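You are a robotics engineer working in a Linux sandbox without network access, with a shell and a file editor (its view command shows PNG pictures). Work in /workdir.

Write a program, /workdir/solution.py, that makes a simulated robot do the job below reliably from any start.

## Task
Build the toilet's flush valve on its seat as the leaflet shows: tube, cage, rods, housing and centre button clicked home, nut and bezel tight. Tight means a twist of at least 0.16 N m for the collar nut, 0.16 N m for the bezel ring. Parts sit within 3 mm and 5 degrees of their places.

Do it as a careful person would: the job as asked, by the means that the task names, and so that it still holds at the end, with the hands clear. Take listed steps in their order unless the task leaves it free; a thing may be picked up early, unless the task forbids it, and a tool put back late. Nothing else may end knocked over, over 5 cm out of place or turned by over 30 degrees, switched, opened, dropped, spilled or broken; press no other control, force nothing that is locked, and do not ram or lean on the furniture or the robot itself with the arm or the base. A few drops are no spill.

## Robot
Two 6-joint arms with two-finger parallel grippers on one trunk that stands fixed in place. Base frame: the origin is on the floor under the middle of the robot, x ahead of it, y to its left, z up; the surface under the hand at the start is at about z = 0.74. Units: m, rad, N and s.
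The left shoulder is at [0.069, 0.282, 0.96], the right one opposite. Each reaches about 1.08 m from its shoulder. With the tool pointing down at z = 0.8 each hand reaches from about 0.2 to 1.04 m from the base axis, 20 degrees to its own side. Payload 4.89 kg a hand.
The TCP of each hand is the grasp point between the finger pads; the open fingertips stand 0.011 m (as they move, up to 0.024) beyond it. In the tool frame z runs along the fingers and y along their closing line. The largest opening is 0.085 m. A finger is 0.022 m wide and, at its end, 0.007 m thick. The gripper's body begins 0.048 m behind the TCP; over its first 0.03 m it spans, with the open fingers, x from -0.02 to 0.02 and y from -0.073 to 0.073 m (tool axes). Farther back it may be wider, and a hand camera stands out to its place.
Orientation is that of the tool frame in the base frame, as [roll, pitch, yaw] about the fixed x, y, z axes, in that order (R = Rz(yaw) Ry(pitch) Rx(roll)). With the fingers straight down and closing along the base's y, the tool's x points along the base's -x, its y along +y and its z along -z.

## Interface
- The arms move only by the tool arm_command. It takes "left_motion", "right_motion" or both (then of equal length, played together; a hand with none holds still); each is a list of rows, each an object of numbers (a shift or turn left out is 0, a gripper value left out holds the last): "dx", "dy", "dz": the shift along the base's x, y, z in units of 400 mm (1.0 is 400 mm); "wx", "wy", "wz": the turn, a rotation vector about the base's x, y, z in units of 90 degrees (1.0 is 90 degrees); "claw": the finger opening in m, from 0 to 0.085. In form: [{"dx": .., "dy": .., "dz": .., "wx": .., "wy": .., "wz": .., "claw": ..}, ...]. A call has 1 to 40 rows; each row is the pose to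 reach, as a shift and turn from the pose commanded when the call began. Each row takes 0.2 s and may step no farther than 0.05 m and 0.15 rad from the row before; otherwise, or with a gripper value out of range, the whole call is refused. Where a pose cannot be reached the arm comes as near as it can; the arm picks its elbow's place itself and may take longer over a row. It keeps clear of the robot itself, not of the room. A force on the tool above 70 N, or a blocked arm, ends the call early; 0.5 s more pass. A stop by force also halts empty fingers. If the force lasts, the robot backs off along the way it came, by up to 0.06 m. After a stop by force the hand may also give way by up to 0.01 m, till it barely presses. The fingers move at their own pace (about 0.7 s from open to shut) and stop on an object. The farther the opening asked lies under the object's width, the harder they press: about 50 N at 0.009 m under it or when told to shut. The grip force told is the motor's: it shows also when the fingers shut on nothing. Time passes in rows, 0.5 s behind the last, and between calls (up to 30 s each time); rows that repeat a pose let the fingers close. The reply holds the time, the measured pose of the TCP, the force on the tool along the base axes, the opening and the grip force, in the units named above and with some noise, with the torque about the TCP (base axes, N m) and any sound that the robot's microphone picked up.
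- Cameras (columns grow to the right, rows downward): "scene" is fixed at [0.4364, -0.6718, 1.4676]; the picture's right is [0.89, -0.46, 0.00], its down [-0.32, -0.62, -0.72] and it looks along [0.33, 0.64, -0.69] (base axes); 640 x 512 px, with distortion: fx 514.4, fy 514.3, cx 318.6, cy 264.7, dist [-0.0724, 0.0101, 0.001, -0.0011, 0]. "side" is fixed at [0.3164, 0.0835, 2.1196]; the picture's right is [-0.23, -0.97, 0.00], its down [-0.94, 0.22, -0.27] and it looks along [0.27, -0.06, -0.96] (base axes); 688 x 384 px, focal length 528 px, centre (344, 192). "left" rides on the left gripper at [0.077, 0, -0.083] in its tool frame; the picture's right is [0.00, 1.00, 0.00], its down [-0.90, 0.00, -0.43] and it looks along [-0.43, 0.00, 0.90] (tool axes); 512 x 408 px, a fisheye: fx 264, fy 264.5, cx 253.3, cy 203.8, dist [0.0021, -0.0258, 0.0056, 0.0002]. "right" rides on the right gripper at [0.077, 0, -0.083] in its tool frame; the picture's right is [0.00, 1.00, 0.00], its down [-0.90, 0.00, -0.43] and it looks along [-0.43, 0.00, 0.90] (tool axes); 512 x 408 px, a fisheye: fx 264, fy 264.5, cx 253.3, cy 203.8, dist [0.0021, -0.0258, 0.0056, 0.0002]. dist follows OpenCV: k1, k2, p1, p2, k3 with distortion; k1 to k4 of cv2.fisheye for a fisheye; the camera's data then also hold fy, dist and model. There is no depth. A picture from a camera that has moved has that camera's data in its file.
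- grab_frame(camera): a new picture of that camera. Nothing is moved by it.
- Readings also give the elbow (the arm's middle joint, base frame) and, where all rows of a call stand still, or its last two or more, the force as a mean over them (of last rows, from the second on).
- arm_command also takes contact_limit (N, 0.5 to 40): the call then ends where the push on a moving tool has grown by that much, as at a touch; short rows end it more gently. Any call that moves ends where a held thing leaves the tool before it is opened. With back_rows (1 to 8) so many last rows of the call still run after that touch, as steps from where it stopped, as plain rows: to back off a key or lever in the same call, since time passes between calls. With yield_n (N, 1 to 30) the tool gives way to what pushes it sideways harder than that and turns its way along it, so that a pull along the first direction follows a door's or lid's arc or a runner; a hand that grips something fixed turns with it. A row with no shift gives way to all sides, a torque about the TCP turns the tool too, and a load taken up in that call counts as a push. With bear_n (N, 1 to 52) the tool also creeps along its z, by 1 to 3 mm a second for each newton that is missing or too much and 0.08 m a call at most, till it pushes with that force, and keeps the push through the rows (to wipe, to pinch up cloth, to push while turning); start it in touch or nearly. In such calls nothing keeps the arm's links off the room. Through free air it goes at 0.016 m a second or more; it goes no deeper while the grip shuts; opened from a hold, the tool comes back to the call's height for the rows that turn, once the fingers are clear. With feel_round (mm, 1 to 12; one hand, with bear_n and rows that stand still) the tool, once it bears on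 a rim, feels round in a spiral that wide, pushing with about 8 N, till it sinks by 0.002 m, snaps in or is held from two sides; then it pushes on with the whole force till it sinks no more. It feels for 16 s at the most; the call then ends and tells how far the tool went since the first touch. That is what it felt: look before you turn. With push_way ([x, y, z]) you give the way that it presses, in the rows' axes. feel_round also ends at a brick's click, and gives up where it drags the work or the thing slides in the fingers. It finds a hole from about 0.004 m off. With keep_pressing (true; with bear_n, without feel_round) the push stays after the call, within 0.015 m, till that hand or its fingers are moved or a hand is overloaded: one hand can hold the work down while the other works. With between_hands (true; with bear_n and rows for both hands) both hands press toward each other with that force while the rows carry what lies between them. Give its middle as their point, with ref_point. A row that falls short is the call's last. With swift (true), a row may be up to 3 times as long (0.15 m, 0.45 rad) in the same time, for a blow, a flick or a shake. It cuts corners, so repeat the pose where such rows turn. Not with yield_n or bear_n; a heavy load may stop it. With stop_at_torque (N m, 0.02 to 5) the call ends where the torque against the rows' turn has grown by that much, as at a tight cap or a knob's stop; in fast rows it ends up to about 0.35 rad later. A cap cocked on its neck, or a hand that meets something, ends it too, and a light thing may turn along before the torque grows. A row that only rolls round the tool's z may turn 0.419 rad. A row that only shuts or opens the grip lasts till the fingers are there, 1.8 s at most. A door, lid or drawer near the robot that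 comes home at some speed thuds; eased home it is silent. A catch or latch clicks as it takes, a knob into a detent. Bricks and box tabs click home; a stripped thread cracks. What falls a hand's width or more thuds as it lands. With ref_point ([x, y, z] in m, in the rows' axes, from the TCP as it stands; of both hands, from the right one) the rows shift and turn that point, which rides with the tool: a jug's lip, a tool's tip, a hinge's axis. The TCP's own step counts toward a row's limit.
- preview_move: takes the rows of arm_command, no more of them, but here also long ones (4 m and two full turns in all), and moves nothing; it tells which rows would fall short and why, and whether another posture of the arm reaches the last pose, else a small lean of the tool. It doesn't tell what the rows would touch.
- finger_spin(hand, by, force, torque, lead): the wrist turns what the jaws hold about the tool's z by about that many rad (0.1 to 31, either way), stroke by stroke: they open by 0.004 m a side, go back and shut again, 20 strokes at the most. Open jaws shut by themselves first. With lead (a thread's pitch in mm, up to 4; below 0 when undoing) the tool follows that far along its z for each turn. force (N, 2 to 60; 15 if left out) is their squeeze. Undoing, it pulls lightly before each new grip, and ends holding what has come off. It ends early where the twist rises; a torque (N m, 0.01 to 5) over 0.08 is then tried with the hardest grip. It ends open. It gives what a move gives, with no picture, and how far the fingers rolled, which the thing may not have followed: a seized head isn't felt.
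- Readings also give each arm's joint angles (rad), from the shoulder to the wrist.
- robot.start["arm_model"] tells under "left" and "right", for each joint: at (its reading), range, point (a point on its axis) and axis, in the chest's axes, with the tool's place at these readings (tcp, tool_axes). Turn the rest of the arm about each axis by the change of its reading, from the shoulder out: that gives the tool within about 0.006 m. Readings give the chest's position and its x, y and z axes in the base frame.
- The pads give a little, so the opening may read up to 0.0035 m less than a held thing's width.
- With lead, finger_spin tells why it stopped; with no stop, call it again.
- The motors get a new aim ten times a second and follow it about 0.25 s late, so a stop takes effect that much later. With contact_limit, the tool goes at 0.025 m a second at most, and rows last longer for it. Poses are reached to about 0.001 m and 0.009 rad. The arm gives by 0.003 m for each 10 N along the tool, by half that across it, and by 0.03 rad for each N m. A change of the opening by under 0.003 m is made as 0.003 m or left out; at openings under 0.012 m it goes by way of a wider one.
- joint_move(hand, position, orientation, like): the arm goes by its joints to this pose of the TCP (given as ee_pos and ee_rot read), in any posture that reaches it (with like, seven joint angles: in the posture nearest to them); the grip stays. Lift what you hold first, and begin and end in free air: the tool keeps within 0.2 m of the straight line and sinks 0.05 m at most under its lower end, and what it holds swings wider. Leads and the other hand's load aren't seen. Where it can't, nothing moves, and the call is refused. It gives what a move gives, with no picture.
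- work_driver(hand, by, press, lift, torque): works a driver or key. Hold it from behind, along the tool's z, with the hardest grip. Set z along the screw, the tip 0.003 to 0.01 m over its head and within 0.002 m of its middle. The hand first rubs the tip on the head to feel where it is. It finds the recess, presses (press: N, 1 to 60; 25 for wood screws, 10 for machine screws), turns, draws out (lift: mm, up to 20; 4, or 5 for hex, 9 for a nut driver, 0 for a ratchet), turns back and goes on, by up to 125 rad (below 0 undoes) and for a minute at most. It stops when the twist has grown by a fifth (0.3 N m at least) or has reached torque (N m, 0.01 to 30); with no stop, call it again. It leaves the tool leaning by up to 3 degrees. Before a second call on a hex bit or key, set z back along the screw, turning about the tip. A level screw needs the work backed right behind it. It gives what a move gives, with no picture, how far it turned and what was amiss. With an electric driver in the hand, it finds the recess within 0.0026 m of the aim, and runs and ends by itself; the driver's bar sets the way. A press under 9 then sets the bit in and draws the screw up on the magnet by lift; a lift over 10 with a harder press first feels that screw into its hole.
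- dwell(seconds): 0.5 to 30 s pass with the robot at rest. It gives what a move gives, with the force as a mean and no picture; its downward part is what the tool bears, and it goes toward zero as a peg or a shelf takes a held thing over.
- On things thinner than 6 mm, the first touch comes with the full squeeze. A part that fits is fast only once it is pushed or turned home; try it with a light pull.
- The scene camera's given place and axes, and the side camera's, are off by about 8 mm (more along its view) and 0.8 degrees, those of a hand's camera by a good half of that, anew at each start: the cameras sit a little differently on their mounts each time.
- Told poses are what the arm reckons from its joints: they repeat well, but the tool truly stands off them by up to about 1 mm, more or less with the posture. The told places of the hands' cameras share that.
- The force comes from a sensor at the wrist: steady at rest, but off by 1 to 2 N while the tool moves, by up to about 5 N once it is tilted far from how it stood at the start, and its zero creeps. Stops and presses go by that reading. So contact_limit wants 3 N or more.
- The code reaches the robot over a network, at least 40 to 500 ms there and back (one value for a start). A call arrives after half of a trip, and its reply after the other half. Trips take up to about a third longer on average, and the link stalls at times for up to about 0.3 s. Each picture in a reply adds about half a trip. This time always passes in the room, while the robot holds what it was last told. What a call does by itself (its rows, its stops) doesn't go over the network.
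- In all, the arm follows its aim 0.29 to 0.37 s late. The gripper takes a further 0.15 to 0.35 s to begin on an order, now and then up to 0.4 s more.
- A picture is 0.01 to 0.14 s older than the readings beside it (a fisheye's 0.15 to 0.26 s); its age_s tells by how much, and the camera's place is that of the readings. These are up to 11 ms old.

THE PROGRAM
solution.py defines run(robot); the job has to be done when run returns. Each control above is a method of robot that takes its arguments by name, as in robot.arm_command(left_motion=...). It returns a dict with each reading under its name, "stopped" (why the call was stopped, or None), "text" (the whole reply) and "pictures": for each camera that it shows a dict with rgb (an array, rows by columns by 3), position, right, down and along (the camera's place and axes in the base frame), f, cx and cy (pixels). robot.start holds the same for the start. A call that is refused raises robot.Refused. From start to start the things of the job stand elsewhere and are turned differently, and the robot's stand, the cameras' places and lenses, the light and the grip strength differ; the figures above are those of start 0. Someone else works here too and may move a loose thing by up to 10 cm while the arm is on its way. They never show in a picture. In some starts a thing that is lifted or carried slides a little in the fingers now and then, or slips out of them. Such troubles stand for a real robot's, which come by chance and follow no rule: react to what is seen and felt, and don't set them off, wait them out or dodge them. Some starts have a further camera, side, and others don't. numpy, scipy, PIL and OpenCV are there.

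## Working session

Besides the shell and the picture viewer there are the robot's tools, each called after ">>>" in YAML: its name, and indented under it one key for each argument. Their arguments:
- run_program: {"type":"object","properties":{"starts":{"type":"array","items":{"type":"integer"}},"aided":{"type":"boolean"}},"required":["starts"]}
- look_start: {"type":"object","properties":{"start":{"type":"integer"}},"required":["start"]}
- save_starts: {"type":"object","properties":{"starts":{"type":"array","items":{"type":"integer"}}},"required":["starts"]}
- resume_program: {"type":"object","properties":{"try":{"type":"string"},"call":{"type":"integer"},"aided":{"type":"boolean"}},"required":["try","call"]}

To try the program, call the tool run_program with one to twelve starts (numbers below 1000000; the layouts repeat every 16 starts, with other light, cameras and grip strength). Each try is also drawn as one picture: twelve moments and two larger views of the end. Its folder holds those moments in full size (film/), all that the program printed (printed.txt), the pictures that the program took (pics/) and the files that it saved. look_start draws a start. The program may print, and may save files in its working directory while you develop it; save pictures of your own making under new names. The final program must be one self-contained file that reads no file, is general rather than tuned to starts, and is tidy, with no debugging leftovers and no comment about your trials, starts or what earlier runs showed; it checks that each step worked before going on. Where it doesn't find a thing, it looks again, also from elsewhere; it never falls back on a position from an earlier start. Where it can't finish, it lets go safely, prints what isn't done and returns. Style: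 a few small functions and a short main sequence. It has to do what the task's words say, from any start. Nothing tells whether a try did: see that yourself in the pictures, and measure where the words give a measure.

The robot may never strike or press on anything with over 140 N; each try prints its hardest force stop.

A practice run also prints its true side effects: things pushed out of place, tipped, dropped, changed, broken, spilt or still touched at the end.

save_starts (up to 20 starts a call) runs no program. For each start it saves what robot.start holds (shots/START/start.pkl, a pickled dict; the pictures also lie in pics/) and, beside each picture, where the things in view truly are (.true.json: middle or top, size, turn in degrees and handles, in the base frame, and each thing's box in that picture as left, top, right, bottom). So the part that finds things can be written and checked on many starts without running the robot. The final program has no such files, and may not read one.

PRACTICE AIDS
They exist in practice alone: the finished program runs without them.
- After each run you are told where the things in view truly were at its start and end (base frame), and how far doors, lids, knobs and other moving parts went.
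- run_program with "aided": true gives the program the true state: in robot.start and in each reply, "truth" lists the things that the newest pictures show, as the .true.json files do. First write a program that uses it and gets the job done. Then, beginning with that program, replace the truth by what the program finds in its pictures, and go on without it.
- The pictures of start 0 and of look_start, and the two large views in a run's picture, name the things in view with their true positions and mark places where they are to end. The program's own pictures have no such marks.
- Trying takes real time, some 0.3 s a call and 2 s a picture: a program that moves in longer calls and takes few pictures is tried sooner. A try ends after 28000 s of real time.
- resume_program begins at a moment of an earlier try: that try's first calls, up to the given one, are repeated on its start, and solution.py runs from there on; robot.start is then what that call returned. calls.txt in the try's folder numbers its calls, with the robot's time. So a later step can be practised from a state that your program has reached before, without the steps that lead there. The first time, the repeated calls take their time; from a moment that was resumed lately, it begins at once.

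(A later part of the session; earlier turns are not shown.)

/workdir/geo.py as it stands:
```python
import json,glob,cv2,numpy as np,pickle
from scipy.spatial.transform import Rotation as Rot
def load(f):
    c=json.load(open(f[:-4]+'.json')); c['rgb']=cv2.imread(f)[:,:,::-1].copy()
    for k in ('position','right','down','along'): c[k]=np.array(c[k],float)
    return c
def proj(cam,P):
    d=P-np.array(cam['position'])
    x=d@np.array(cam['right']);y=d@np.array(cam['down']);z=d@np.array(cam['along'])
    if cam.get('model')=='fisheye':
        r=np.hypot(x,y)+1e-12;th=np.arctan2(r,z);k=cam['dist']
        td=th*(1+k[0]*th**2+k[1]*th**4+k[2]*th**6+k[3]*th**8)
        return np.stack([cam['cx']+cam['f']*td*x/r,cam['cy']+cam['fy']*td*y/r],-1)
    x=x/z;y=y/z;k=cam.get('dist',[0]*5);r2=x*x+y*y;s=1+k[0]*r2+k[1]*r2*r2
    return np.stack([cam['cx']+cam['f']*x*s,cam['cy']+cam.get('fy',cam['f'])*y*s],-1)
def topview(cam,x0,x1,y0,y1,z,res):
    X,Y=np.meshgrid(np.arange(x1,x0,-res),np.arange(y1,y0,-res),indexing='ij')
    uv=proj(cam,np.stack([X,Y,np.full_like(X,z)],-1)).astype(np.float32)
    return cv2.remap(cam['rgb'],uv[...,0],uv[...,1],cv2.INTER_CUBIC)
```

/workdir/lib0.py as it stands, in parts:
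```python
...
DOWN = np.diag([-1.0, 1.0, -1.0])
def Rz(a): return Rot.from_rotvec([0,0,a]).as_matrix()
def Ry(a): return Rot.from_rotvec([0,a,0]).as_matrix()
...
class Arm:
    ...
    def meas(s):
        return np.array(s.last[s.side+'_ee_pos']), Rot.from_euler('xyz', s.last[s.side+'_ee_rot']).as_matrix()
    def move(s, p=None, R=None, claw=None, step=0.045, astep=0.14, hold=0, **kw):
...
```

```bash
cd /workdir; cat lib0.py > solution.py; cat >> solution.py <<'EOF'

LOG = []
def view(a, name, pt, dist, yaw, tilt, aim=0.0):
    R = Rz(yaw) @ Ry(-tilt) @ DOWN
    along = R @ np.array([-np.sin(0.445-aim), 0, np.cos(0.445-aim)])
    p = np.array(pt) - dist*along - R @ np.array([0.077,0,-0.083])
    a.move(p, R, hold=1)
    pic = a.pic()
    LOG.append(dict(name=name, side=a.side, pic=pic, meas=a.meas(), cmd=(p,R), joints=a.last[a.side+'_joint angles']))
    print(name, a.side, np.round(p,3), np.round(a.meas()[0]-p,4), a.last[a.side+'_force'])

def up(a, z=0.98):
    a.move([a.p[0],a.p[1],z])

def run(robot):
    T = {}
    for t in robot.start['truth']: T[t['name']] = t
    r, l = Arm(robot, 'right'), Arm(robot, 'left')
    l.move([0.45,0.5,1.08])
    seat = [0.567,0.0,0.785]
    for yaw,d,tilt in ((-1.57,0.17,0),(-0.8,0.25,0),(0,0.17,0),(0,0.15,0.45),(0.8,0.25,0),(1.57,0.17,0),(1.57,0.16,0.45),(2.4,0.25,0),(0,0.33,0)):
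        view(r,'seat',seat,d,yaw,tilt)
    for n in ('top bridge','button housing','bezel ring','ring button','collar nut','centre button'):
        c = np.array(T[n]['centre'])
        up(r,0.93); r.move([c[0],c[1],0.93], DOWN)
        view(r,n,c,0.125,0,0,0.445); view(r,n,c,0.15,0,0); 
        if n!='centre button':
            view(r,n,c,0.145,0,0.6)
        else:
            view(r,n,c,0.145,-0.68,0.5); view(r,n,c,0.145,-0.68+1.0,0.5)
    up(r,1.05); r.move([0.45,-0.45,1.08],DOWN)
    l.move([0.5,0.05,1.05])
    for yaw,d,tilt in ((1.57,0.17,0),(0.8,0.25,0),(0,0.17,0),(0,0.15,0.45),(-0.8,0.25,0),(-1.57,0.17,0),(-1.57,0.16,0.45),(-2.4,0.25,0),(0,0.33,0)):
        view(l,'seat',seat,d,yaw,tilt)
    for n in ('seal disc','slider weight','stop collar','small float','ring float'):
        c = np.array(T[n]['centre'])
        up(l,0.93); l.move([c[0],c[1],0.93], DOWN)
        view(l,n,c,0.135,0,0,0.445); view(l,n,c,0.16,0,0); view(l,n,c,0.15,0,0.55)
    up(l,0.98)
    c = np.array(T['valve cage']['centre'])
    l.move([c[0],c[1],0.98], DOWN)
    view(l,'cage',c,0.17,0,0,0.445); view(l,'cage',c,0.19,0,0); view(l,'cage',c,0.2,0,0.6); view(l,'cage',c,0.2,0.8,0.6); view(l,'cage',c,0.2,-0.6,0.6)
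    up(l,1.0)
    c = np.array([0.686,0.27,0.8])
    l.move([c[0]-0.05,c[1],1.0], DOWN)
    view(l,'holder',c,0.24,-0.33,0,0.445); view(l,'holder',c,0.25,-0.33,0.4);view(l,'holder',c-[0,0.03,0],0.17,-0.33,0.6)
    up(l,1.0)
    c = np.array([0.702,0.315,0.9])
    view(l,'tube',c,0.14,0,0,0.445); view(l,'tube',c,0.15,0,0.3); view(l,'tube',c,0.15,0,0.9)
    l.move([0.5,0.4,1.05],DOWN)
    pickle.dump(LOG, open('survey15.pkl','wb'))
EOF
```

```text
(no output)
```

>>> run_program:
  starts: [15]
  aided: true

```text
start 15: the program ran to its end; ended at 180 s after 158 calls; force stops 0; side effects: none; picture: runs/004_start15/film.png
truly, at the start (base frame, m): seal disc middle [0.444, 0.18, 0.752], turned -158.0 degrees; ring float middle [0.529, 0.339, 0.755], turned -20.0 degrees; stop collar middle [0.498, 0.028, 0.748], turned -39.0 degrees; small float middle [0.544, 0.237, 0.756], turned -165.0 degrees; slider weight middle [0.528, 0.132, 0.751], turned 84.0 degrees; top bridge middle [0.741, -0.073, 0.745], turned -114.0 degrees; ring button middle [0.482, -0.3, 0.754], turned 167.0 degrees; overflow tube middle [0.702, 0.315, 0.83], turned -109.0 degrees; valve cage middle [0.724, 0.101, 0.786], turned 177.0 degrees; guide rod middle [0.686, 0.27, 0.787], turned -109.0 degrees; guide rod middle [0.672, 0.23, 0.787], turned -109.0 degrees; collar nut middle [0.415, -0.181, 0.746], turned 146.0 degrees; button housing middle [0.623, -0.164, 0.756], turned -112.0 degrees; centre button middle [0.438, -0.009, 0.75], turned 51.0 degrees; bezel ring middle [0.505, -0.205, 0.747], turned 13.0 degrees; leaflet middle [0.909, -0.111, 0.873], turned -90.0 degrees
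truly, at the end (base frame, m): seal disc middle [0.444, 0.18, 0.752], turned -158.0 degrees; ring float middle [0.529, 0.339, 0.755], turned -20.0 degrees; stop collar middle [0.498, 0.028, 0.748], turned -39.0 degrees; small float middle [0.544, 0.237, 0.756], turned -165.0 degrees; slider weight middle [0.528, 0.132, 0.751], turned 84.0 degrees; top bridge middle [0.741, -0.073, 0.745], turned -114.0 degrees; ring button middle [0.482, -0.3, 0.754], turned 167.0 degrees; overflow tube middle [0.702, 0.315, 0.83], turned -109.0 degrees; valve cage middle [0.724, 0.101, 0.786], turned 177.0 degrees; guide rod middle [0.686, 0.27, 0.787], turned -109.0 degrees; guide rod middle [0.672, 0.23, 0.787], turned -109.0 degrees; collar nut middle [0.415, -0.181, 0.746], turned 146.0 degrees; button housing middle [0.623, -0.164, 0.756], turned -112.0 degrees; centre button middle [0.438, -0.009, 0.75], turned 51.0 degrees; bezel ring middle [0.505, -0.205, 0.747], turned 13.0 degrees; parts holder middle [0.688, 0.275, 0.751], turned -109.0 degrees
t left [0.571 0.    0.855] [0.0002 0.0001 0.0002] [-0.2, 0.6, 0.6]
seat left [0.555 0.    0.838] [0.0007 0.0001 0.0001] [0.1, 0.3, 0.1]
seat left [0.546 0.022 0.928] [0.0001 0.0005 0.0008] [0.1, 0.5, -0.3]
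seat left [ 0.567 -0.004  0.855] [ 0.0006  0.0004 -0.0001] [-0.1, 0.9, 0.6]
seat left [0.567 0.019 0.844] [ 0.0002 -0.0002 -0.    ] [-0.3, 0.1, 1.5]
seat left [0.59  0.021 0.928] [0.0002 0.     0.0001] [0.2, 0.7, -0.4]
seat left [0.502 0.    1.   ] [ 0.0006 -0.0001  0.0001] [0.3, 0.4, -0.1]
seal disc left [0.521 0.18  0.804] [ 0.0001  0.0003 -0.0005] [-0.1, 0.7, 0.6]
seal disc left [0.452 0.18  0.813] [ 0.0008  0.0004 -0.0004] [-0.1, 0.6, 0.0]
seal disc left [0.427 0.18  0.803] [ 0.0001 -0.0004 -0.0004] [0.5, 0.4, -0.2]
slider weight left [0.605 0.132 0.803] [ 0.0002  0.0005 -0.0001] [-0.3, 0.4, 0.2]
slider weight left [0.536 0.132 0.812] [ 0.0003  0.0003 -0.0003] [0.3, 0.7, 0.0]
slider weight left [0.511 0.132 0.802] [ 0.0001  0.0005 -0.0004] [0.8, -0.3, 0.0]
stop collar left [0.575 0.028 0.8  ] [-0.0002  0.0003  0.0005] [-2.6, 1.5, 3.0]
stop collar left [0.506 0.028 0.809] [ 0.0004 -0.0002 -0.0007] [0.2, 0.6, 0.0]
stop collar left [0.481 0.028 0.799] [ 0.0005  0.0001 -0.0004] [0.1, 0.1, -0.1]
small float left [0.621 0.237 0.808] [ 0.     -0.0002 -0.0004] [-0.1, 0.5, 0.7]
small float left [0.552 0.237 0.817] [ 0.0001  0.0003 -0.0005] [0.6, 0.4, -0.3]
small float left [0.527 0.237 0.807] [ 0.0002  0.0007 -0.0003] [1.0, -0.2, -0.3]
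ring float left [0.606 0.339 0.807] [ 0.0004 -0.0004 -0.0008] [0.2, 0.5, 0.4]
ring float left [0.537 0.339 0.816] [0.0004 0.     0.0001] [0.5, 0.3, -0.7]
ring float left [0.512 0.339 0.806] [ 0.0002 -0.0001 -0.0007] [0.8, -0.3, 0.4]
cage left [0.801 0.101 0.873] [ 0.0004  0.     -0.0006] [0.6, 0.6, 0.6]
cage left [0.719 0.101 0.874] [ 0.0007  0.0001 -0.0001] [0.4, -0.2, -0.3]
cage left [0.661 0.101 0.861] [ 0.0002  0.0009 -0.0005] [1.3, -0.5, -0.1]
cage left [0.68  0.056 0.861] [-0.0003  0.0004  0.0003] [0.8, 0.2, -1.2]
cage left [0.672 0.136 0.861] [ 0.0005 -0.0002  0.0004] [-0.2, -0.4, 0.0]
holder left [0.759 0.245 0.957] [ 0.0007  0.0003 -0.0002] [-0.1, 0.1, 0.2]
holder left [0.607 0.297 0.919] [-0.0005 -0.0002 -0.0005] [0.8, -0.5, 0.2]
holder left [0.651 0.252 0.86 ] [-0.0004  0.0003 -0.0001] [0.0, 0.0, 0.2]
tube left [0.779 0.315 0.957] [-0.0005 -0.0001 -0.0008] [0.2, 0.9, 0.2]
tube left [0.698 0.315 0.954] [ 0.      0.0004 -0.0002] [0.7, 0.1, -0.4]
tube left [0.669 0.315 0.942] [-0.0001 -0.0001 -0.0004] [0.4, -0.2, -0.5]
```

```bash
cd /workdir; ls runs/004_start15; cat > tmp/m.py <<'EOF'
import sys; sys.path.insert(0,'/workdir')
from geo import *
L=pickle.load(open('runs/004_start15/survey15.pkl','rb'))
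T={t['name']:t for t in json.load(open('shots/15/pics/000_side.true.json'))['things']}
def crop(e,c,half,out=380):
    uv=proj(e['pic'],np.array(c)); s=out/(2*half)
    M=np.array([[s,0,out/2-s*uv[0]],[0,s,out/2-s*uv[1]]])
    return cv2.warpAffine(e['pic']['rgb'][:,:,::-1],M,(out,out),flags=cv2.INTER_CUBIC)[::-1,::-1]
def sheet(ims,n,f):
    while len(ims)%n: ims.append(np.zeros_like(ims[0]))
    cv2.imwrite(f,np.vstack([np.hstack(ims[i:i+n]) for i in range(0,len(ims),n)]))
if __name__=='__main__':
    for i,e in enumerate(L): print(i,e['name'],e['side'],end='; ')
    sheet([crop(L[i],[0.567,0,0.78],150,640) for i in (2,3,5,6)],2,'tmp/a.png')
    sheet([crop(e,T[e['name']]['centre'],70 if e['name']!='top bridge' else 120,300) for e in L[9:28]][3:],4,'tmp/b.png')
EOF
python3 tmp/m.py
```

```text
calls.txt
film
film.png
pics
printed.txt
solution.py
survey15.pkl
0 seat right; 1 seat right; 2 seat right; 3 seat right; 4 seat right; 5 seat right; 6 seat right; 7 seat right; 8 seat right; 9 top bridge right; 10 top bridge right; 11 top bridge right; 12 button housing right; 13 button housing right; 14 button housing right; 15 bezel ring right; 16 bezel ring right; 17 bezel ring right; 18 ring button right; 19 ring button right; 20 ring button right; 21 collar nut right; 22 collar nut right; 23 collar nut right; 24 centre button right; 25 centre button right; 26 centre button right; 27 centre button right; 28 seat left; 29 seat left; 30 seat left; 31 seat left; 32 seat left; 33 seat left; 34 seat left; 35 seat left; 36 seat left; 37 seal disc left; 38 seal disc left; 39 seal disc left; 40 slider weight left; 41 slider weight left; 42 slider weight left; 43 stop collar left; 44 stop collar left; 45 stop collar left; 46 small float left; 47 small float left; 48 small float left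; 49 ring float left; 50 ring float left; 51 ring float left; 52 cage left; 53 cage left; 54 cage left; 55 cage left; 56 cage left; 57 holder left; 58 holder left; 59 holder left; 60 tube left; 61 tube left; 62 tube left; 
```

View /workdir/tmp/a.png

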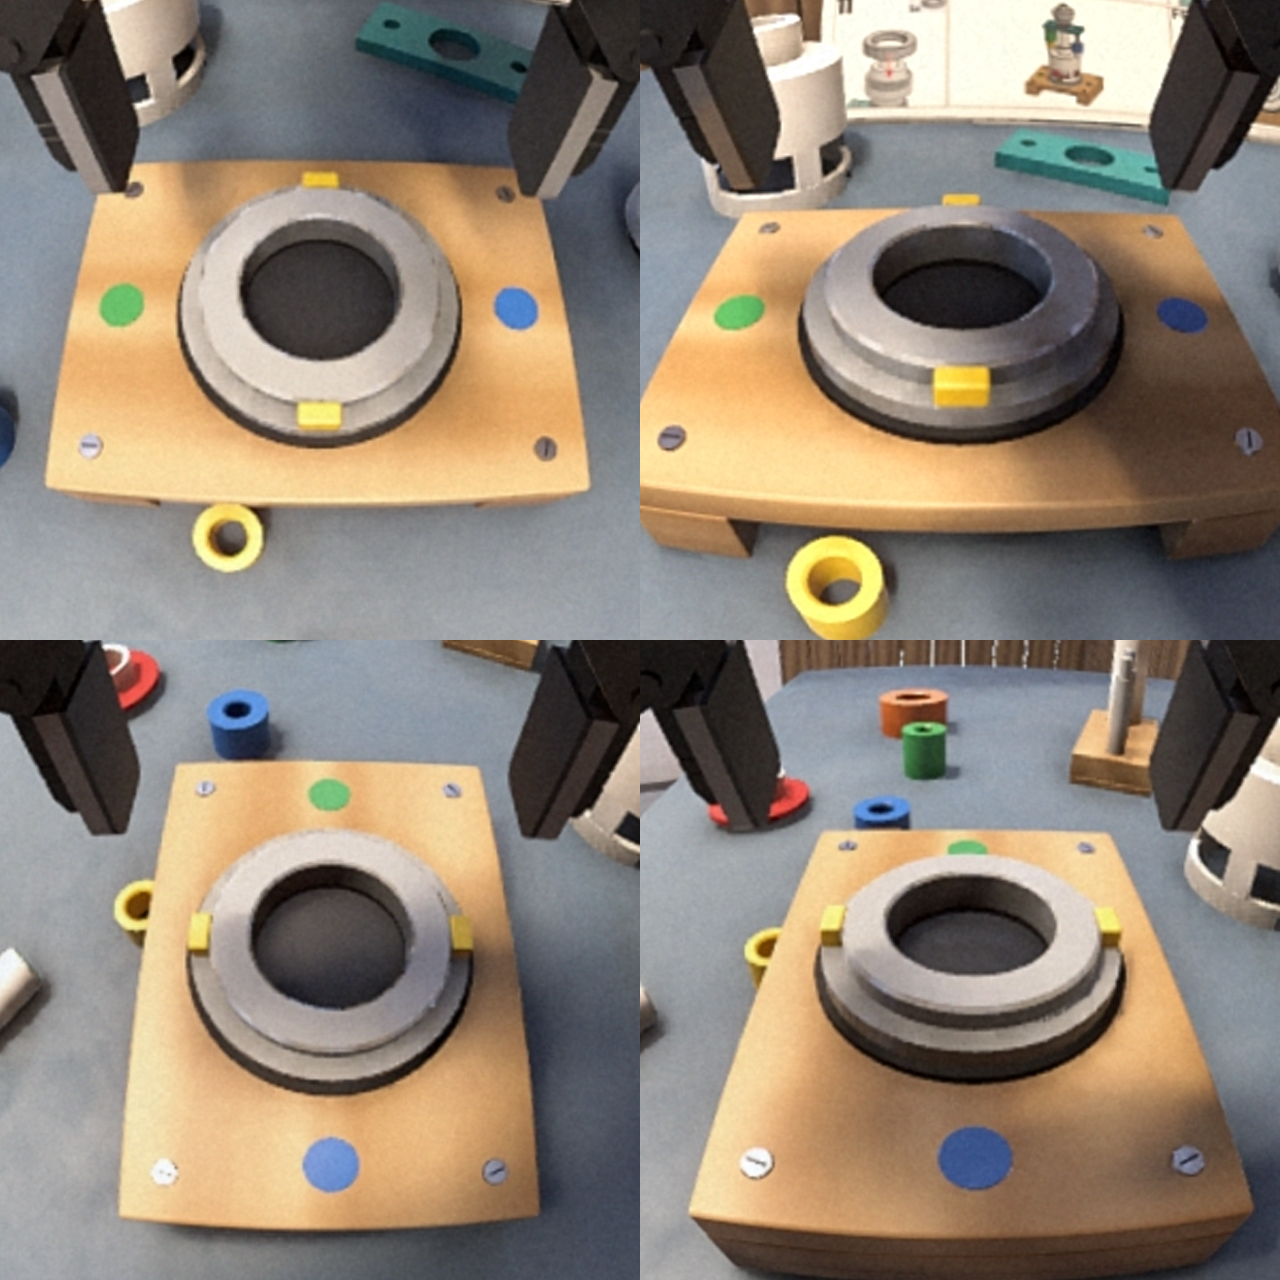

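View /workdir/tmp/b.png

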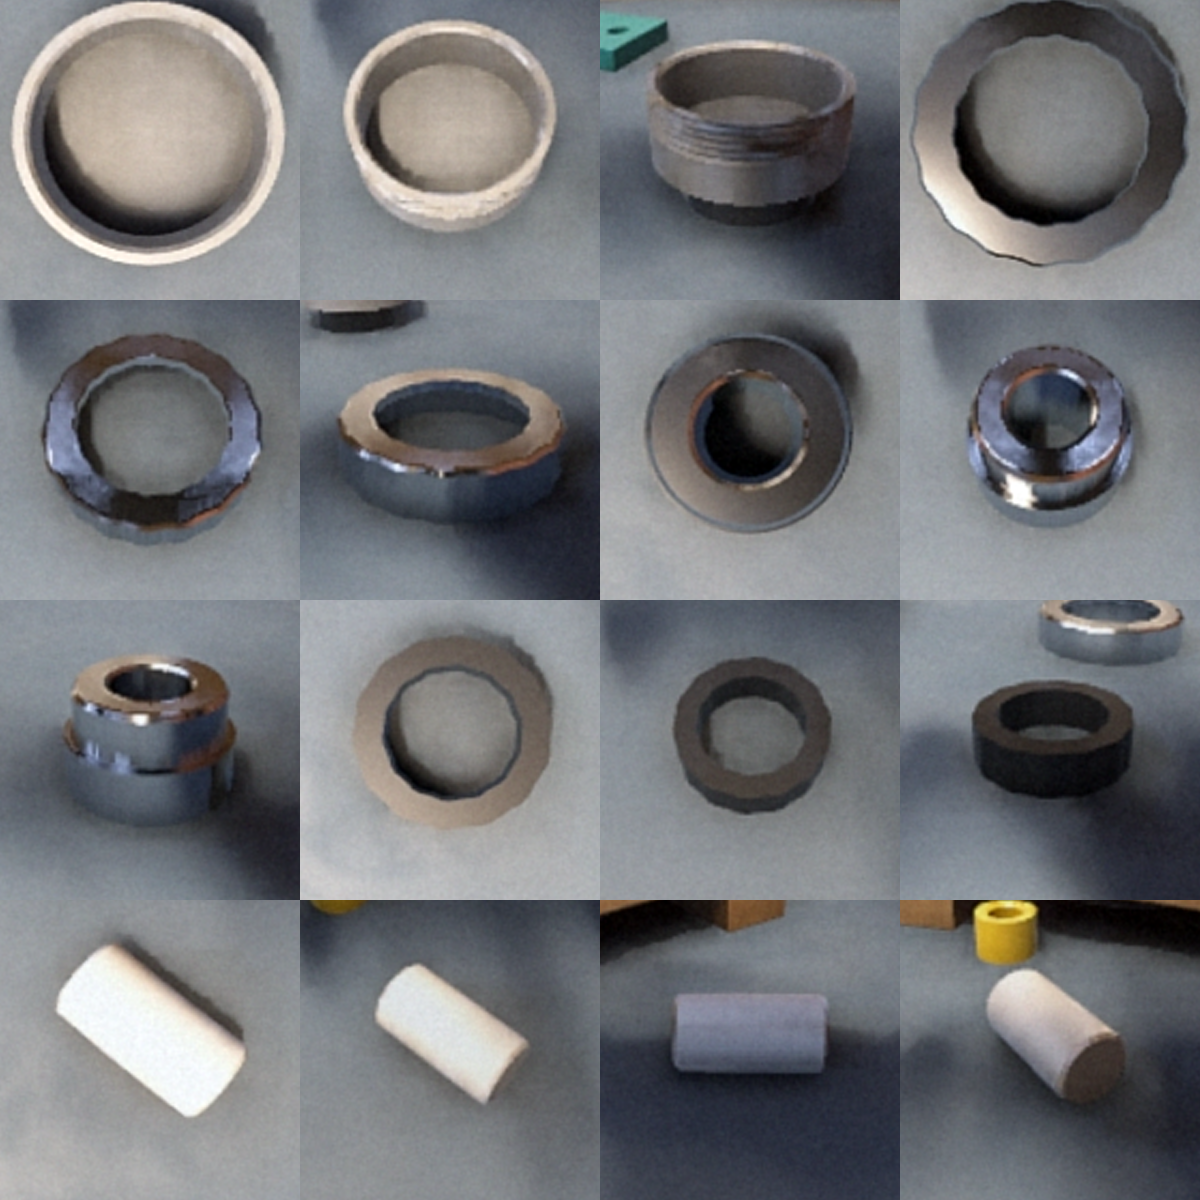

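```bash
cd /workdir; python3 - <<'EOF'
import sys; sys.path.insert(0,'/workdir/tmp')
from m import *
sheet([crop(e,T[e['name']]['centre'],75 if e['name'] in('seal disc','ring float') else 45,260) for e in L[37:52]]+[crop(e,T[e['name']]['centre'],120,260) for e in L[9:12]],6,'tmp/a.png')
sheet([crop(L[i],[0.724,0.101,0.79],115,420) for i in (52,53,54,55)]+[crop(L[i],[0.686,0.27,0.81],130,420) for i in (57,58,59)]+[crop(L[i],[0.702,0.315,0.9],60,420) for i in (60,62)],3,'tmp/b.png')
EOF
```

```text
(no output)
```

View /workdir/tmp/a.png

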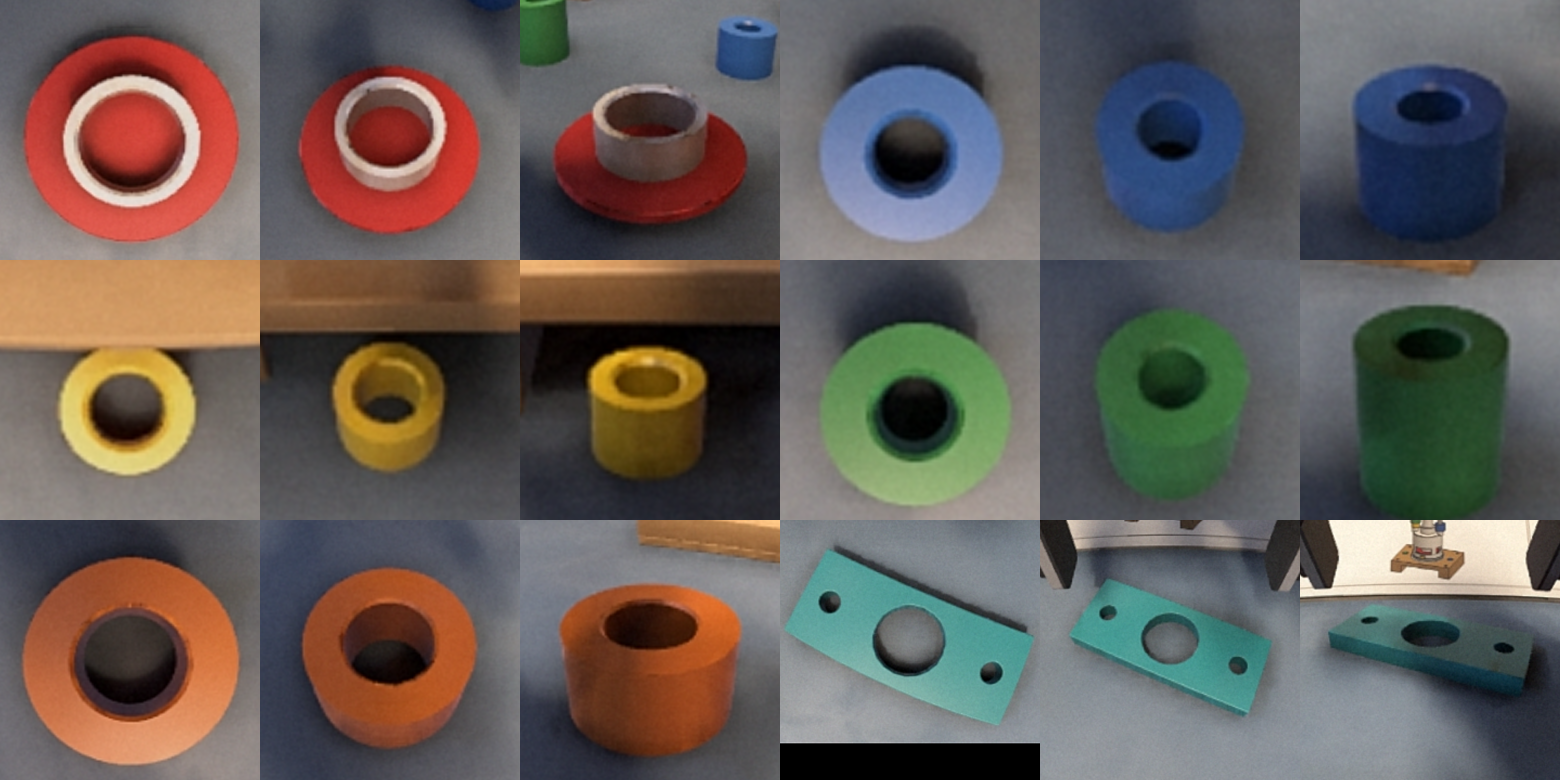

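View /workdir/tmp/b.png

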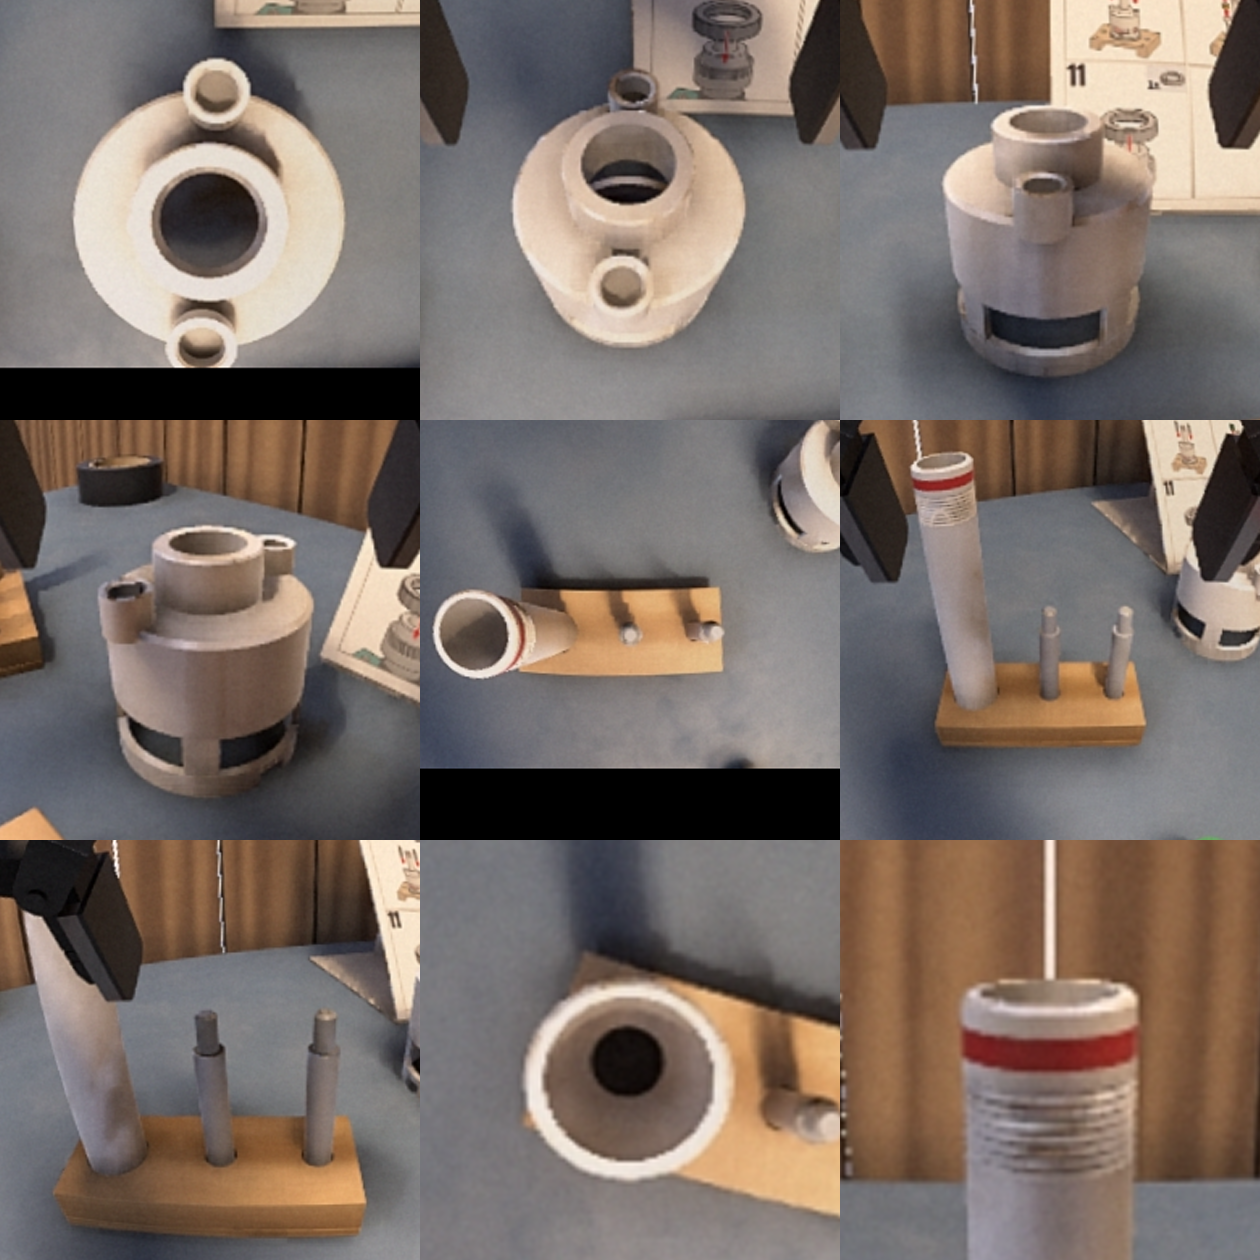

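```bash
cd /workdir; cat > tmp/cal.py <<'EOF'
import sys; sys.path.insert(0,'/workdir')
from geo import *
from scipy.optimize import least_squares
from scipy import ndimage as ndi
L=pickle.load(open('runs/004_start15/survey15.pkl','rb'))
def corr(c,m):
    A=np.array([c['right'],c['down'],c['along']]).T
    u,_,vt=np.linalg.svd(A);A=u@vt
    o=dict(c); o['position']=c['position']+A@m[:3]
    B=A@Rot.from_rotvec(m[3:6]).as_matrix(); o['right'],o['down'],o['along']=B.T
    if len(m)>6:
        o['f']=c['f']*(1+m[6]);o['fy']=c['fy']*(1+m[6]);o['cx']=c['cx']+m[7]*100;o['cy']=c['cy']+m[8]*100
    return o
if __name__=='__main__':
    ims=[]
    for i in list(range(9))+list(range(28,37)):
        ims.append(topview(L[i]['pic'],0.49,0.65,-0.1,0.1,0.773,0.0008)[:,:,::-1])
    n=6
    cv2.imwrite('tmp/a.png',np.vstack([np.hstack(ims[i:i+n]) for i in range(0,len(ims),n)]))
    for i in (2,5):
        e=L[i];p,R=e['meas'];c=e['pic']
        print(R.T@(c['position']-p), R.T@c['along'],R.T@c['right'])
EOF
python3 tmp/cal.py
```

```text
[ 0.07721673  0.00044806 -0.0828794 ] [-0.43119554 -0.00101466  0.90224111] [-1.98885231e-03  1.00000620e+00  2.09323967e-04]
[ 7.64158637e-02 -3.52584268e-05 -8.30191215e-02] [-4.30018129e-01 -5.00124262e-04  9.02761551e-01] [-6.89312862e-04  1.00000493e+00  1.89196914e-04]
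```

View /workdir/tmp/a.png

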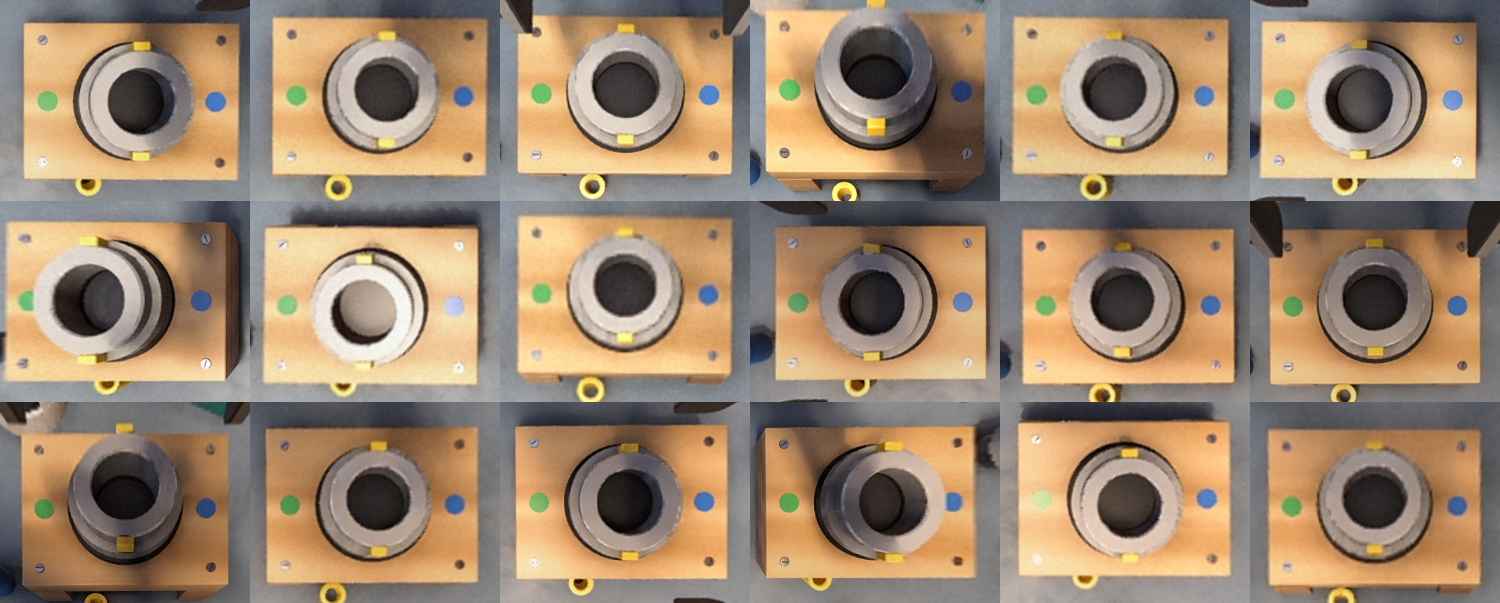

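```bash
cd /workdir; cat > tmp/fit.py <<'EOF'
import sys; sys.path.insert(0,'/workdir'); sys.path.insert(0,'/workdir/tmp')
from geo import *
from cal import corr,L
from scipy.optimize import least_squares
from scipy import ndimage as ndi
def circle(cx,cy,z,r,n=48):
    a=np.arange(n)*2*np.pi/n
    return np.stack([cx+r*np.cos(a),cy+r*np.sin(a),np.full(n,z)],1),np.stack([-np.sin(a),np.cos(a),0*a],1)
def line(a,b,n=16):
    a,b=np.array(a,float),np.array(b,float);t=(np.arange(n)[:,None]+.5)/n
    return a+(b-a)*t,np.tile((b-a)/np.linalg.norm(b-a),(n,1))
def hidden(P,cam,solids):
    d=cam['position']-P; d/=np.linalg.norm(d,axis=1)[:,None]
    Q=P[:,None]+d[:,None]*np.arange(0.001,0.1,0.0007)[None,:,None]
    h=np.zeros(len(P),bool)
    for cx,cy,z0,z1,ri,ro in solids:
        r=np.hypot(Q[...,0]-cx,Q[...,1]-cy)
        h|=((r>ri+.0002)&(r<ro-.0002)&(Q[...,2]>z0)&(Q[...,2]<z1-.0002)).any(1)
    return h
def edges(cam,P,T,w):
    uv=proj(cam,P);t=proj(cam,P+1e-4*T)-uv;t/=np.linalg.norm(t,axis=1)[:,None];n=np.stack([t[:,1],-t[:,0]],1)
    s=np.arange(-w-1,w+1.01,0.25)
    if 'f32' not in cam: cam['f32']=cv2.GaussianBlur(cam['rgb'].astype(np.float32),(0,0),0.6)
    pr=0
    for k in (-1,0,1):
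        q=(uv[:,None]+k*t[:,None]+s[None,:,None]*n[:,None]).astype(np.float32)
        pr=pr+cv2.remap(cam['f32'],q[...,0],q[...,1],cv2.INTER_CUBIC)/3
    g=np.linalg.norm(pr[:,6:]-pr[:,:-6],axis=2);s=s[3:-3]
    pk=(g>=np.roll(g,1,1))&(g>=np.roll(g,-1,1));pk[:,0]=pk[:,-1]=False
    sc=np.where(pk,g*np.exp(-.5*(s/w)**2*2),0);i=sc.argmax(1).clip(1,len(s)-2);r=np.arange(len(P))
    a,b,c=g[r,i-1],g[r,i],g[r,i+1];o=s[i]+.25*.5*(a-c)/np.minimum(a-2*b+c,-1e-6)
    ok=(sc.max(1)>8)&(uv[:,0]>5)&(uv[:,0]<506)&(uv[:,1]>5)&(uv[:,1]<400)
    return uv+o[:,None]*n,n,ok
def fit(model,p0,views,M,free,freecam=False,ws=(4,3,2,1.5,1.5),ncam=6,draw=None):
    """model(p,cam)->(curves,solids); p dict"""
    p=dict(p0);M={k:v.copy() for k,v in M.items()};sides=sorted({L[i]['side'] for i in views})
    def unpack(x):
        q=dict(p);q.update(zip(free,x[:len(free)]));m=dict(M)
        if freecam:
            for j,s in enumerate(sides): m[s]=x[len(free)+ncam*j:len(free)+ncam*(j+1)]
        return q,m
    def pts(q,cam):
        cs,so=model(q,cam);return np.vstack([c[0] for c in cs]),np.vstack([c[1] for c in cs]),so,np.concatenate([[k]*len(c[0]) for k,c in enumerate(cs)])
    for w in ws:
        obs=[]
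        for i in views:
            cam=corr(L[i]['pic'],M[L[i]['side']]);P,T,so,ids=pts(p,cam)
            uv,n,ok=edges(cam,P,T,w);L[i]['pic']['f32']=cam['f32'];ok&=~hidden(P,cam,so);obs.append((i,uv[ok],n[ok],ok,ids[ok]))
        def res(x,split=False):
            q,m=unpack(x);o=[]
            for i,uv,n,ok,_ in obs:
                cam=corr(L[i]['pic'],m[L[i]['side']]);o.append(((proj(cam,pts(q,cam)[0][ok])-uv)*n).sum(1))
            return o if split else np.concatenate(o)
        x0=np.array([p[k] for k in free]+([v for s in sides for v in np.r_[M[s],np.zeros(9)][:ncam]] if freecam else []))
        r=least_squares(res,x0,loss='cauchy',f_scale=max(w/5,.4),x_scale=1e-3,max_nfev=15);p,M=unpack(r.x)
    o=res(r.x,True);print('med res per view',[round(float(np.median(abs(a))),2) for a in o])
    ids=np.concatenate([b[4] for b in obs]);a=np.concatenate(o)
    print('per curve',[(int((ids==k).sum()),round(float(np.median(abs(a[ids==k]))),2)) for k in sorted(set(ids))])
    print({k:round(float(v)*1000,2) for k,v in p.items()})
    return p,M
def overlay(model,p,M,i,half,out=500):
    cam=corr(L[i]['pic'],M[L[i]['side']]);cs,so=model(p,cam);P=np.vstack([c[0] for c in cs]);uv=proj(cam,P[~hidden(P,cam,so)])
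    c=(uv.min(0)+uv.max(0))/2;half=half or (uv.max(0)-uv.min(0)).max()*.58;s=out/(2*half)
    im=cv2.warpAffine(np.ascontiguousarray(cam['rgb'][:,:,::-1]),np.array([[s,0,out/2-s*c[0]],[0,s,out/2-s*c[1]]]),(out,out),flags=cv2.INTER_CUBIC)
    for u in (uv-c)*s+out/2: cv2.circle(im,(int(u[0]*16),int(u[1]*16)),18,(255,0,255),-1,cv2.LINE_AA,4)
    return im[::-1,::-1]
def sheet(ims,n,f):
    while len(ims)%n: ims.append(np.zeros_like(ims[0]))
    cv2.imwrite(f,np.vstack([np.hstack(ims[i:i+n]) for i in range(0,len(ims),n)]))
def plate(p,cam):
    u=np.array([np.cos(p['a']),np.sin(p['a']),0]);v=np.array([-u[1],u[0],0]);c=np.array([p['x'],p['y'],p['z']])
    cs=[circle(*(c+s*p['d']*v),p['rd'],32) for s in (1,-1)]
    k=[c+a*p['w']*u+b*p['l']*v for a,b in ((1,1),(1,-1),(-1,-1),(-1,1))]
    cs+=[line(k[i],k[(i+1)%4]) for i in range(4)]
    return cs,[(p['x'],p['y'],p['z'],p['z']+.018,0,.04),(p['x'],p['y'],p['z'],p['z']+.01,0,.047)]
if __name__=='__main__':
    views=list(range(9))+list(range(28,37))
    # blob start
    obs=[]
    for i in views:
        tv=topview(L[i]['pic'],0.49,0.65,-0.1,0.1,0.773,0.0005).astype(float)
        for s,sc in ((1,tv[...,1]-tv[...,0]),(-1,tv[...,2]-tv[...,0])):
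            m=sc>(0 if s>0 else 10); 
            Y=0.1-np.arange(m.shape[1])*.0005;X=0.65-np.arange(m.shape[0])*.0005
            m&=(np.hypot(X[:,None]-.567,Y[None]-s*.066)<.018)
            if m.sum()>650:
                r,c=ndi.center_of_mass(m);obs.append((i,s,proj(L[i]['pic'],np.array([.65-r*.0005,.1-c*.0005,.773]))))
    def res(x):
        return np.concatenate([proj(corr(L[i]['pic'],x[:6] if i<9 else x[6:12]),np.array([x[12]-s*x[15]*np.sin(x[16]),x[13]+s*x[15]*np.cos(x[16]),x[14]]))-uv for i,s,uv in obs])
    r=least_squares(res,np.r_[np.zeros(12),.567,0,.773,.066,0],loss='soft_l1');x=r.x;print(len(obs),np.round(x*1000,1),np.median(abs(r.fun)))
    M={'right':x[:6],'left':x[6:12]}
    p=dict(x=x[12],y=x[13],z=x[14],d=x[15],a=x[16],rd=.008,w=.062,l=.085)
    p,M=fit(plate,p,views,M,list(p),True,ws=(5,3,2,1.5));print({k:np.round(v*1000,2) for k,v in M.items()})
    pickle.dump((p,M),open('tmp/cal15.pkl','wb'))
    p2,M2=fit(plate,p,views,M,list(p),True,ws=(2,1.5),ncam=9);print({k:np.round(v*1000,2) for k,v in M2.items()})
    for vs in (views[:9],views[9:]):
        p2,M2=fit(plate,p,vs,M,list(p),True,ws=(2,1.5));print({k:np.round(v*1000,2) for k,v in M2.items()})
EOF
time python3 tmp/fit.py
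```

```text
35 [  1.3  -3.3  -1.6   3.6  -4.4  -7.    0.    4.9  -1.4   5.2  -2.6   1.7
 569.7   0.  774.6  66.4   1.8] 0.203871249280553
med res per view [0.26, 0.28, 0.46, 0.26, 0.17, 0.31, 0.27, 0.37, 0.21, 0.31, 0.28, 0.22, 0.28, 0.22, 0.38, 0.33, 0.45, 0.18]
per curve [(552, 0.29), (557, 0.28), (274, 0.25), (284, 0.32), (274, 0.3), (283, 0.28)]
{'x': 569.71, 'y': -0.04, 'z': 774.31, 'd': 66.39, 'a': 1.98, 'rd': 7.93, 'w': 61.97, 'l': 84.99}
{'right': array([ 1.34, -3.45, -1.74,  2.73, -4.65, -9.16]), 'left': array([ 0.02,  5.  , -1.4 ,  4.92, -2.79,  1.05])}
med res per view [0.3, 0.26, 0.41, 0.21, 0.2, 0.31, 0.28, 0.42, 0.22, 0.39, 0.27, 0.24, 0.26, 0.23, 0.27, 0.22, 0.45, 0.2]
per curve [(553, 0.27), (557, 0.27), (274, 0.27), (284, 0.28), (278, 0.33), (283, 0.25)]
{'x': 569.76, 'y': -0.05, 'z': 774.38, 'd': 67.26, 'a': 1.63, 'rd': 8.04, 'w': 62.8, 'l': 86.15}
{'right': array([  1.01,  -3.91,  -1.47,  32.68, -36.24,  -8.9 , -13.46, -84.46,
       -81.85]), 'left': array([ 9.0000e-02,  4.3300e+00, -8.8000e-01,  4.4580e+01,  2.1000e+00,
        1.6100e+00, -1.4550e+01,  1.3520e+01, -1.0947e+02])}
med res per view [0.23, 0.19, 0.26, 0.28, 0.15, 0.17, 0.3, 0.22, 0.18]
per curve [(265, 0.22), (288, 0.22), (136, 0.21), (143, 0.2), (136, 0.29), (143, 0.2)]
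{'x': 569.84, 'y': 0.33, 'z': 774.15, 'd': 66.37, 'a': 1.09, 'rd': 7.93, 'w': 61.91, 'l': 84.99}
{'right': array([ 1.2 , -3.66, -1.33,  1.71, -3.58, -8.41]), 'left': array([ 0.02,  5.  , -1.4 ,  4.92, -2.79,  1.05])}
med res per view [0.16, 0.18, 0.24, 0.3, 0.2, 0.17, 0.28, 0.16, 0.2]
per curve [(288, 0.18), (269, 0.19), (138, 0.28), (141, 0.13), (140, 0.25), (141, 0.19)]
{'x': 569.63, 'y': -0.42, 'z': 773.73, 'd': 66.29, 'a': 2.43, 'rd': 7.95, 'w': 61.89, 'l': 84.86}
{'right': array([ 1.34, -3.45, -1.74,  2.73, -4.65, -9.16]), 'left': array([ 0.13,  4.45, -0.55,  3.84, -4.06,  0.43])}
real	0m4.956s
user	0m8.600s
sys	0m0.196s
```

```bash
cd /workdir; cat > tmp/meas.py <<'EOF'
from fit import *
T={t['name']:t for t in json.load(open('shots/15/pics/000_side.true.json'))['things']}
pp,M=pickle.load(open('tmp/cal15.pkl','rb'))
M={'right':np.array([1.2,-3.66,-1.33,1.71,-3.58,-8.41])/1e3,'left':np.array([0.13,4.45,-0.55,3.84,-4.06,0.43])/1e3}
def rev(circs,solids):
    def model(p,cam):
        g=lambda k:p[k] if isinstance(k,str) else k
        return [circle(p['x'],p['y'],.74+g(z),g(r)) for z,r in circs],[(p['x'],p['y'],.74+g(a),.74+g(b),g(c),g(d)) for a,b,c,d in solids]
    return model
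def go(name,views,circs,solids,c=None,fixed=(),model=None,ws=(4,3,2,1.5,1.2),**kw):
    c=c or T[name]['centre'];p=dict(x=c[0],y=c[1],**{k:v/1000 for k,v in kw.items()});m=model or rev(circs,solids);print('==',name)
    p,_=fit(m,p,views,M,['x','y'],ws=(4,3))
    p,_=fit(m,p,views,M,[k for k in p if k not in fixed],ws=ws[1:])
    return [overlay(m,p,M,i,None,300) for i in (views if len(views)<4 else [views[2],views[3],views[5]])]
if __name__=='__main__':
    ims=[]
    ims+=go('seat',list(range(28,37)),[('z0','r0'),('z1','r1'),('z2','r1'),('z2','r2'),('z3','r2'),('z3','ri'),('zb','ri')],[('z0','z1',0,'r0'),('z1','z2','ri','r1'),('z2','z3','ri','r2')],c=[.5696,-.0004],z0=34,r0=46,z1=37,r1=44,z2=44,r2=36,z3=52,ri=23,zb=37.5)
    ims+=go('seal disc',[37,38,39],[('z0','r0'),('z1','r0'),('z1','r1'),('z2','r1'),('z2','ri'),('z1','ri')],[('z0','z1',0,'r0'),('z1','z2','ri','r1')],z0=6,z1=9,r0=32,r1=18,ri=14,z2=24)
    for n,v,h,ro,ri in (('slider weight',[40,41,42],22,14,6.5),('stop collar',[43,44,45],16,10.5,6.5),('small float',[46,47,48],32,14,6.5),('ring float',[49,50,51],30,27.5,14.5),('collar nut',[21,22,23],12,20,13.5),('bezel ring',[15,16,17],13,28.5,20)):
        ims+=go(n,v,[('h','ro'),('h','ri'),(0,'ro'),(0,'rb')],[(0,'h','ri','ro')],h=h,ro=ro,ri=ri,rb=ri)
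    ims+=go('button housing',[12,13,14],[('h','ro'),('h','ri'),('zf','ri'),('z1','ro'),(0,'r0')],[('zf','h','ri','ro'),('z1','zf',0,'ro'),(0,'z1',0,'r0')],h=32,ro=25.5,ri=22,zf=15,z1=12,r0=17)
    ims+=go('ring button',[18,19,20],[('h','r1'),('h','ri'),('z1','r0'),(0,'r0'),(0,'rb')],[(0,'z1','rb','r0'),('z1','h','rb','r1')],h=28,r1=19,ri=11,rb=10.5,z1=15,r0=21.5)
    sheet(ims,6,'tmp/a.png')
EOF
cd tmp; cd ..; PYTHONPATH=tmp python3 tmp/meas.py | awk '/^==/{print;n=0;next}{n++; if(n>3)print}'
```

```text
Traceback (most recent call last):
  File "/workdir/tmp/meas.py", line 1, in <module>
    from fit import *
  File "/workdir/tmp/fit.py", line 2, in <module>
    from geo import *
  File "/workdir/geo.py", line 1, in <module>
    import json,glob,cv2,numpy as np,pickle
ModuleNotFoundError: No module named 'cv2'
```

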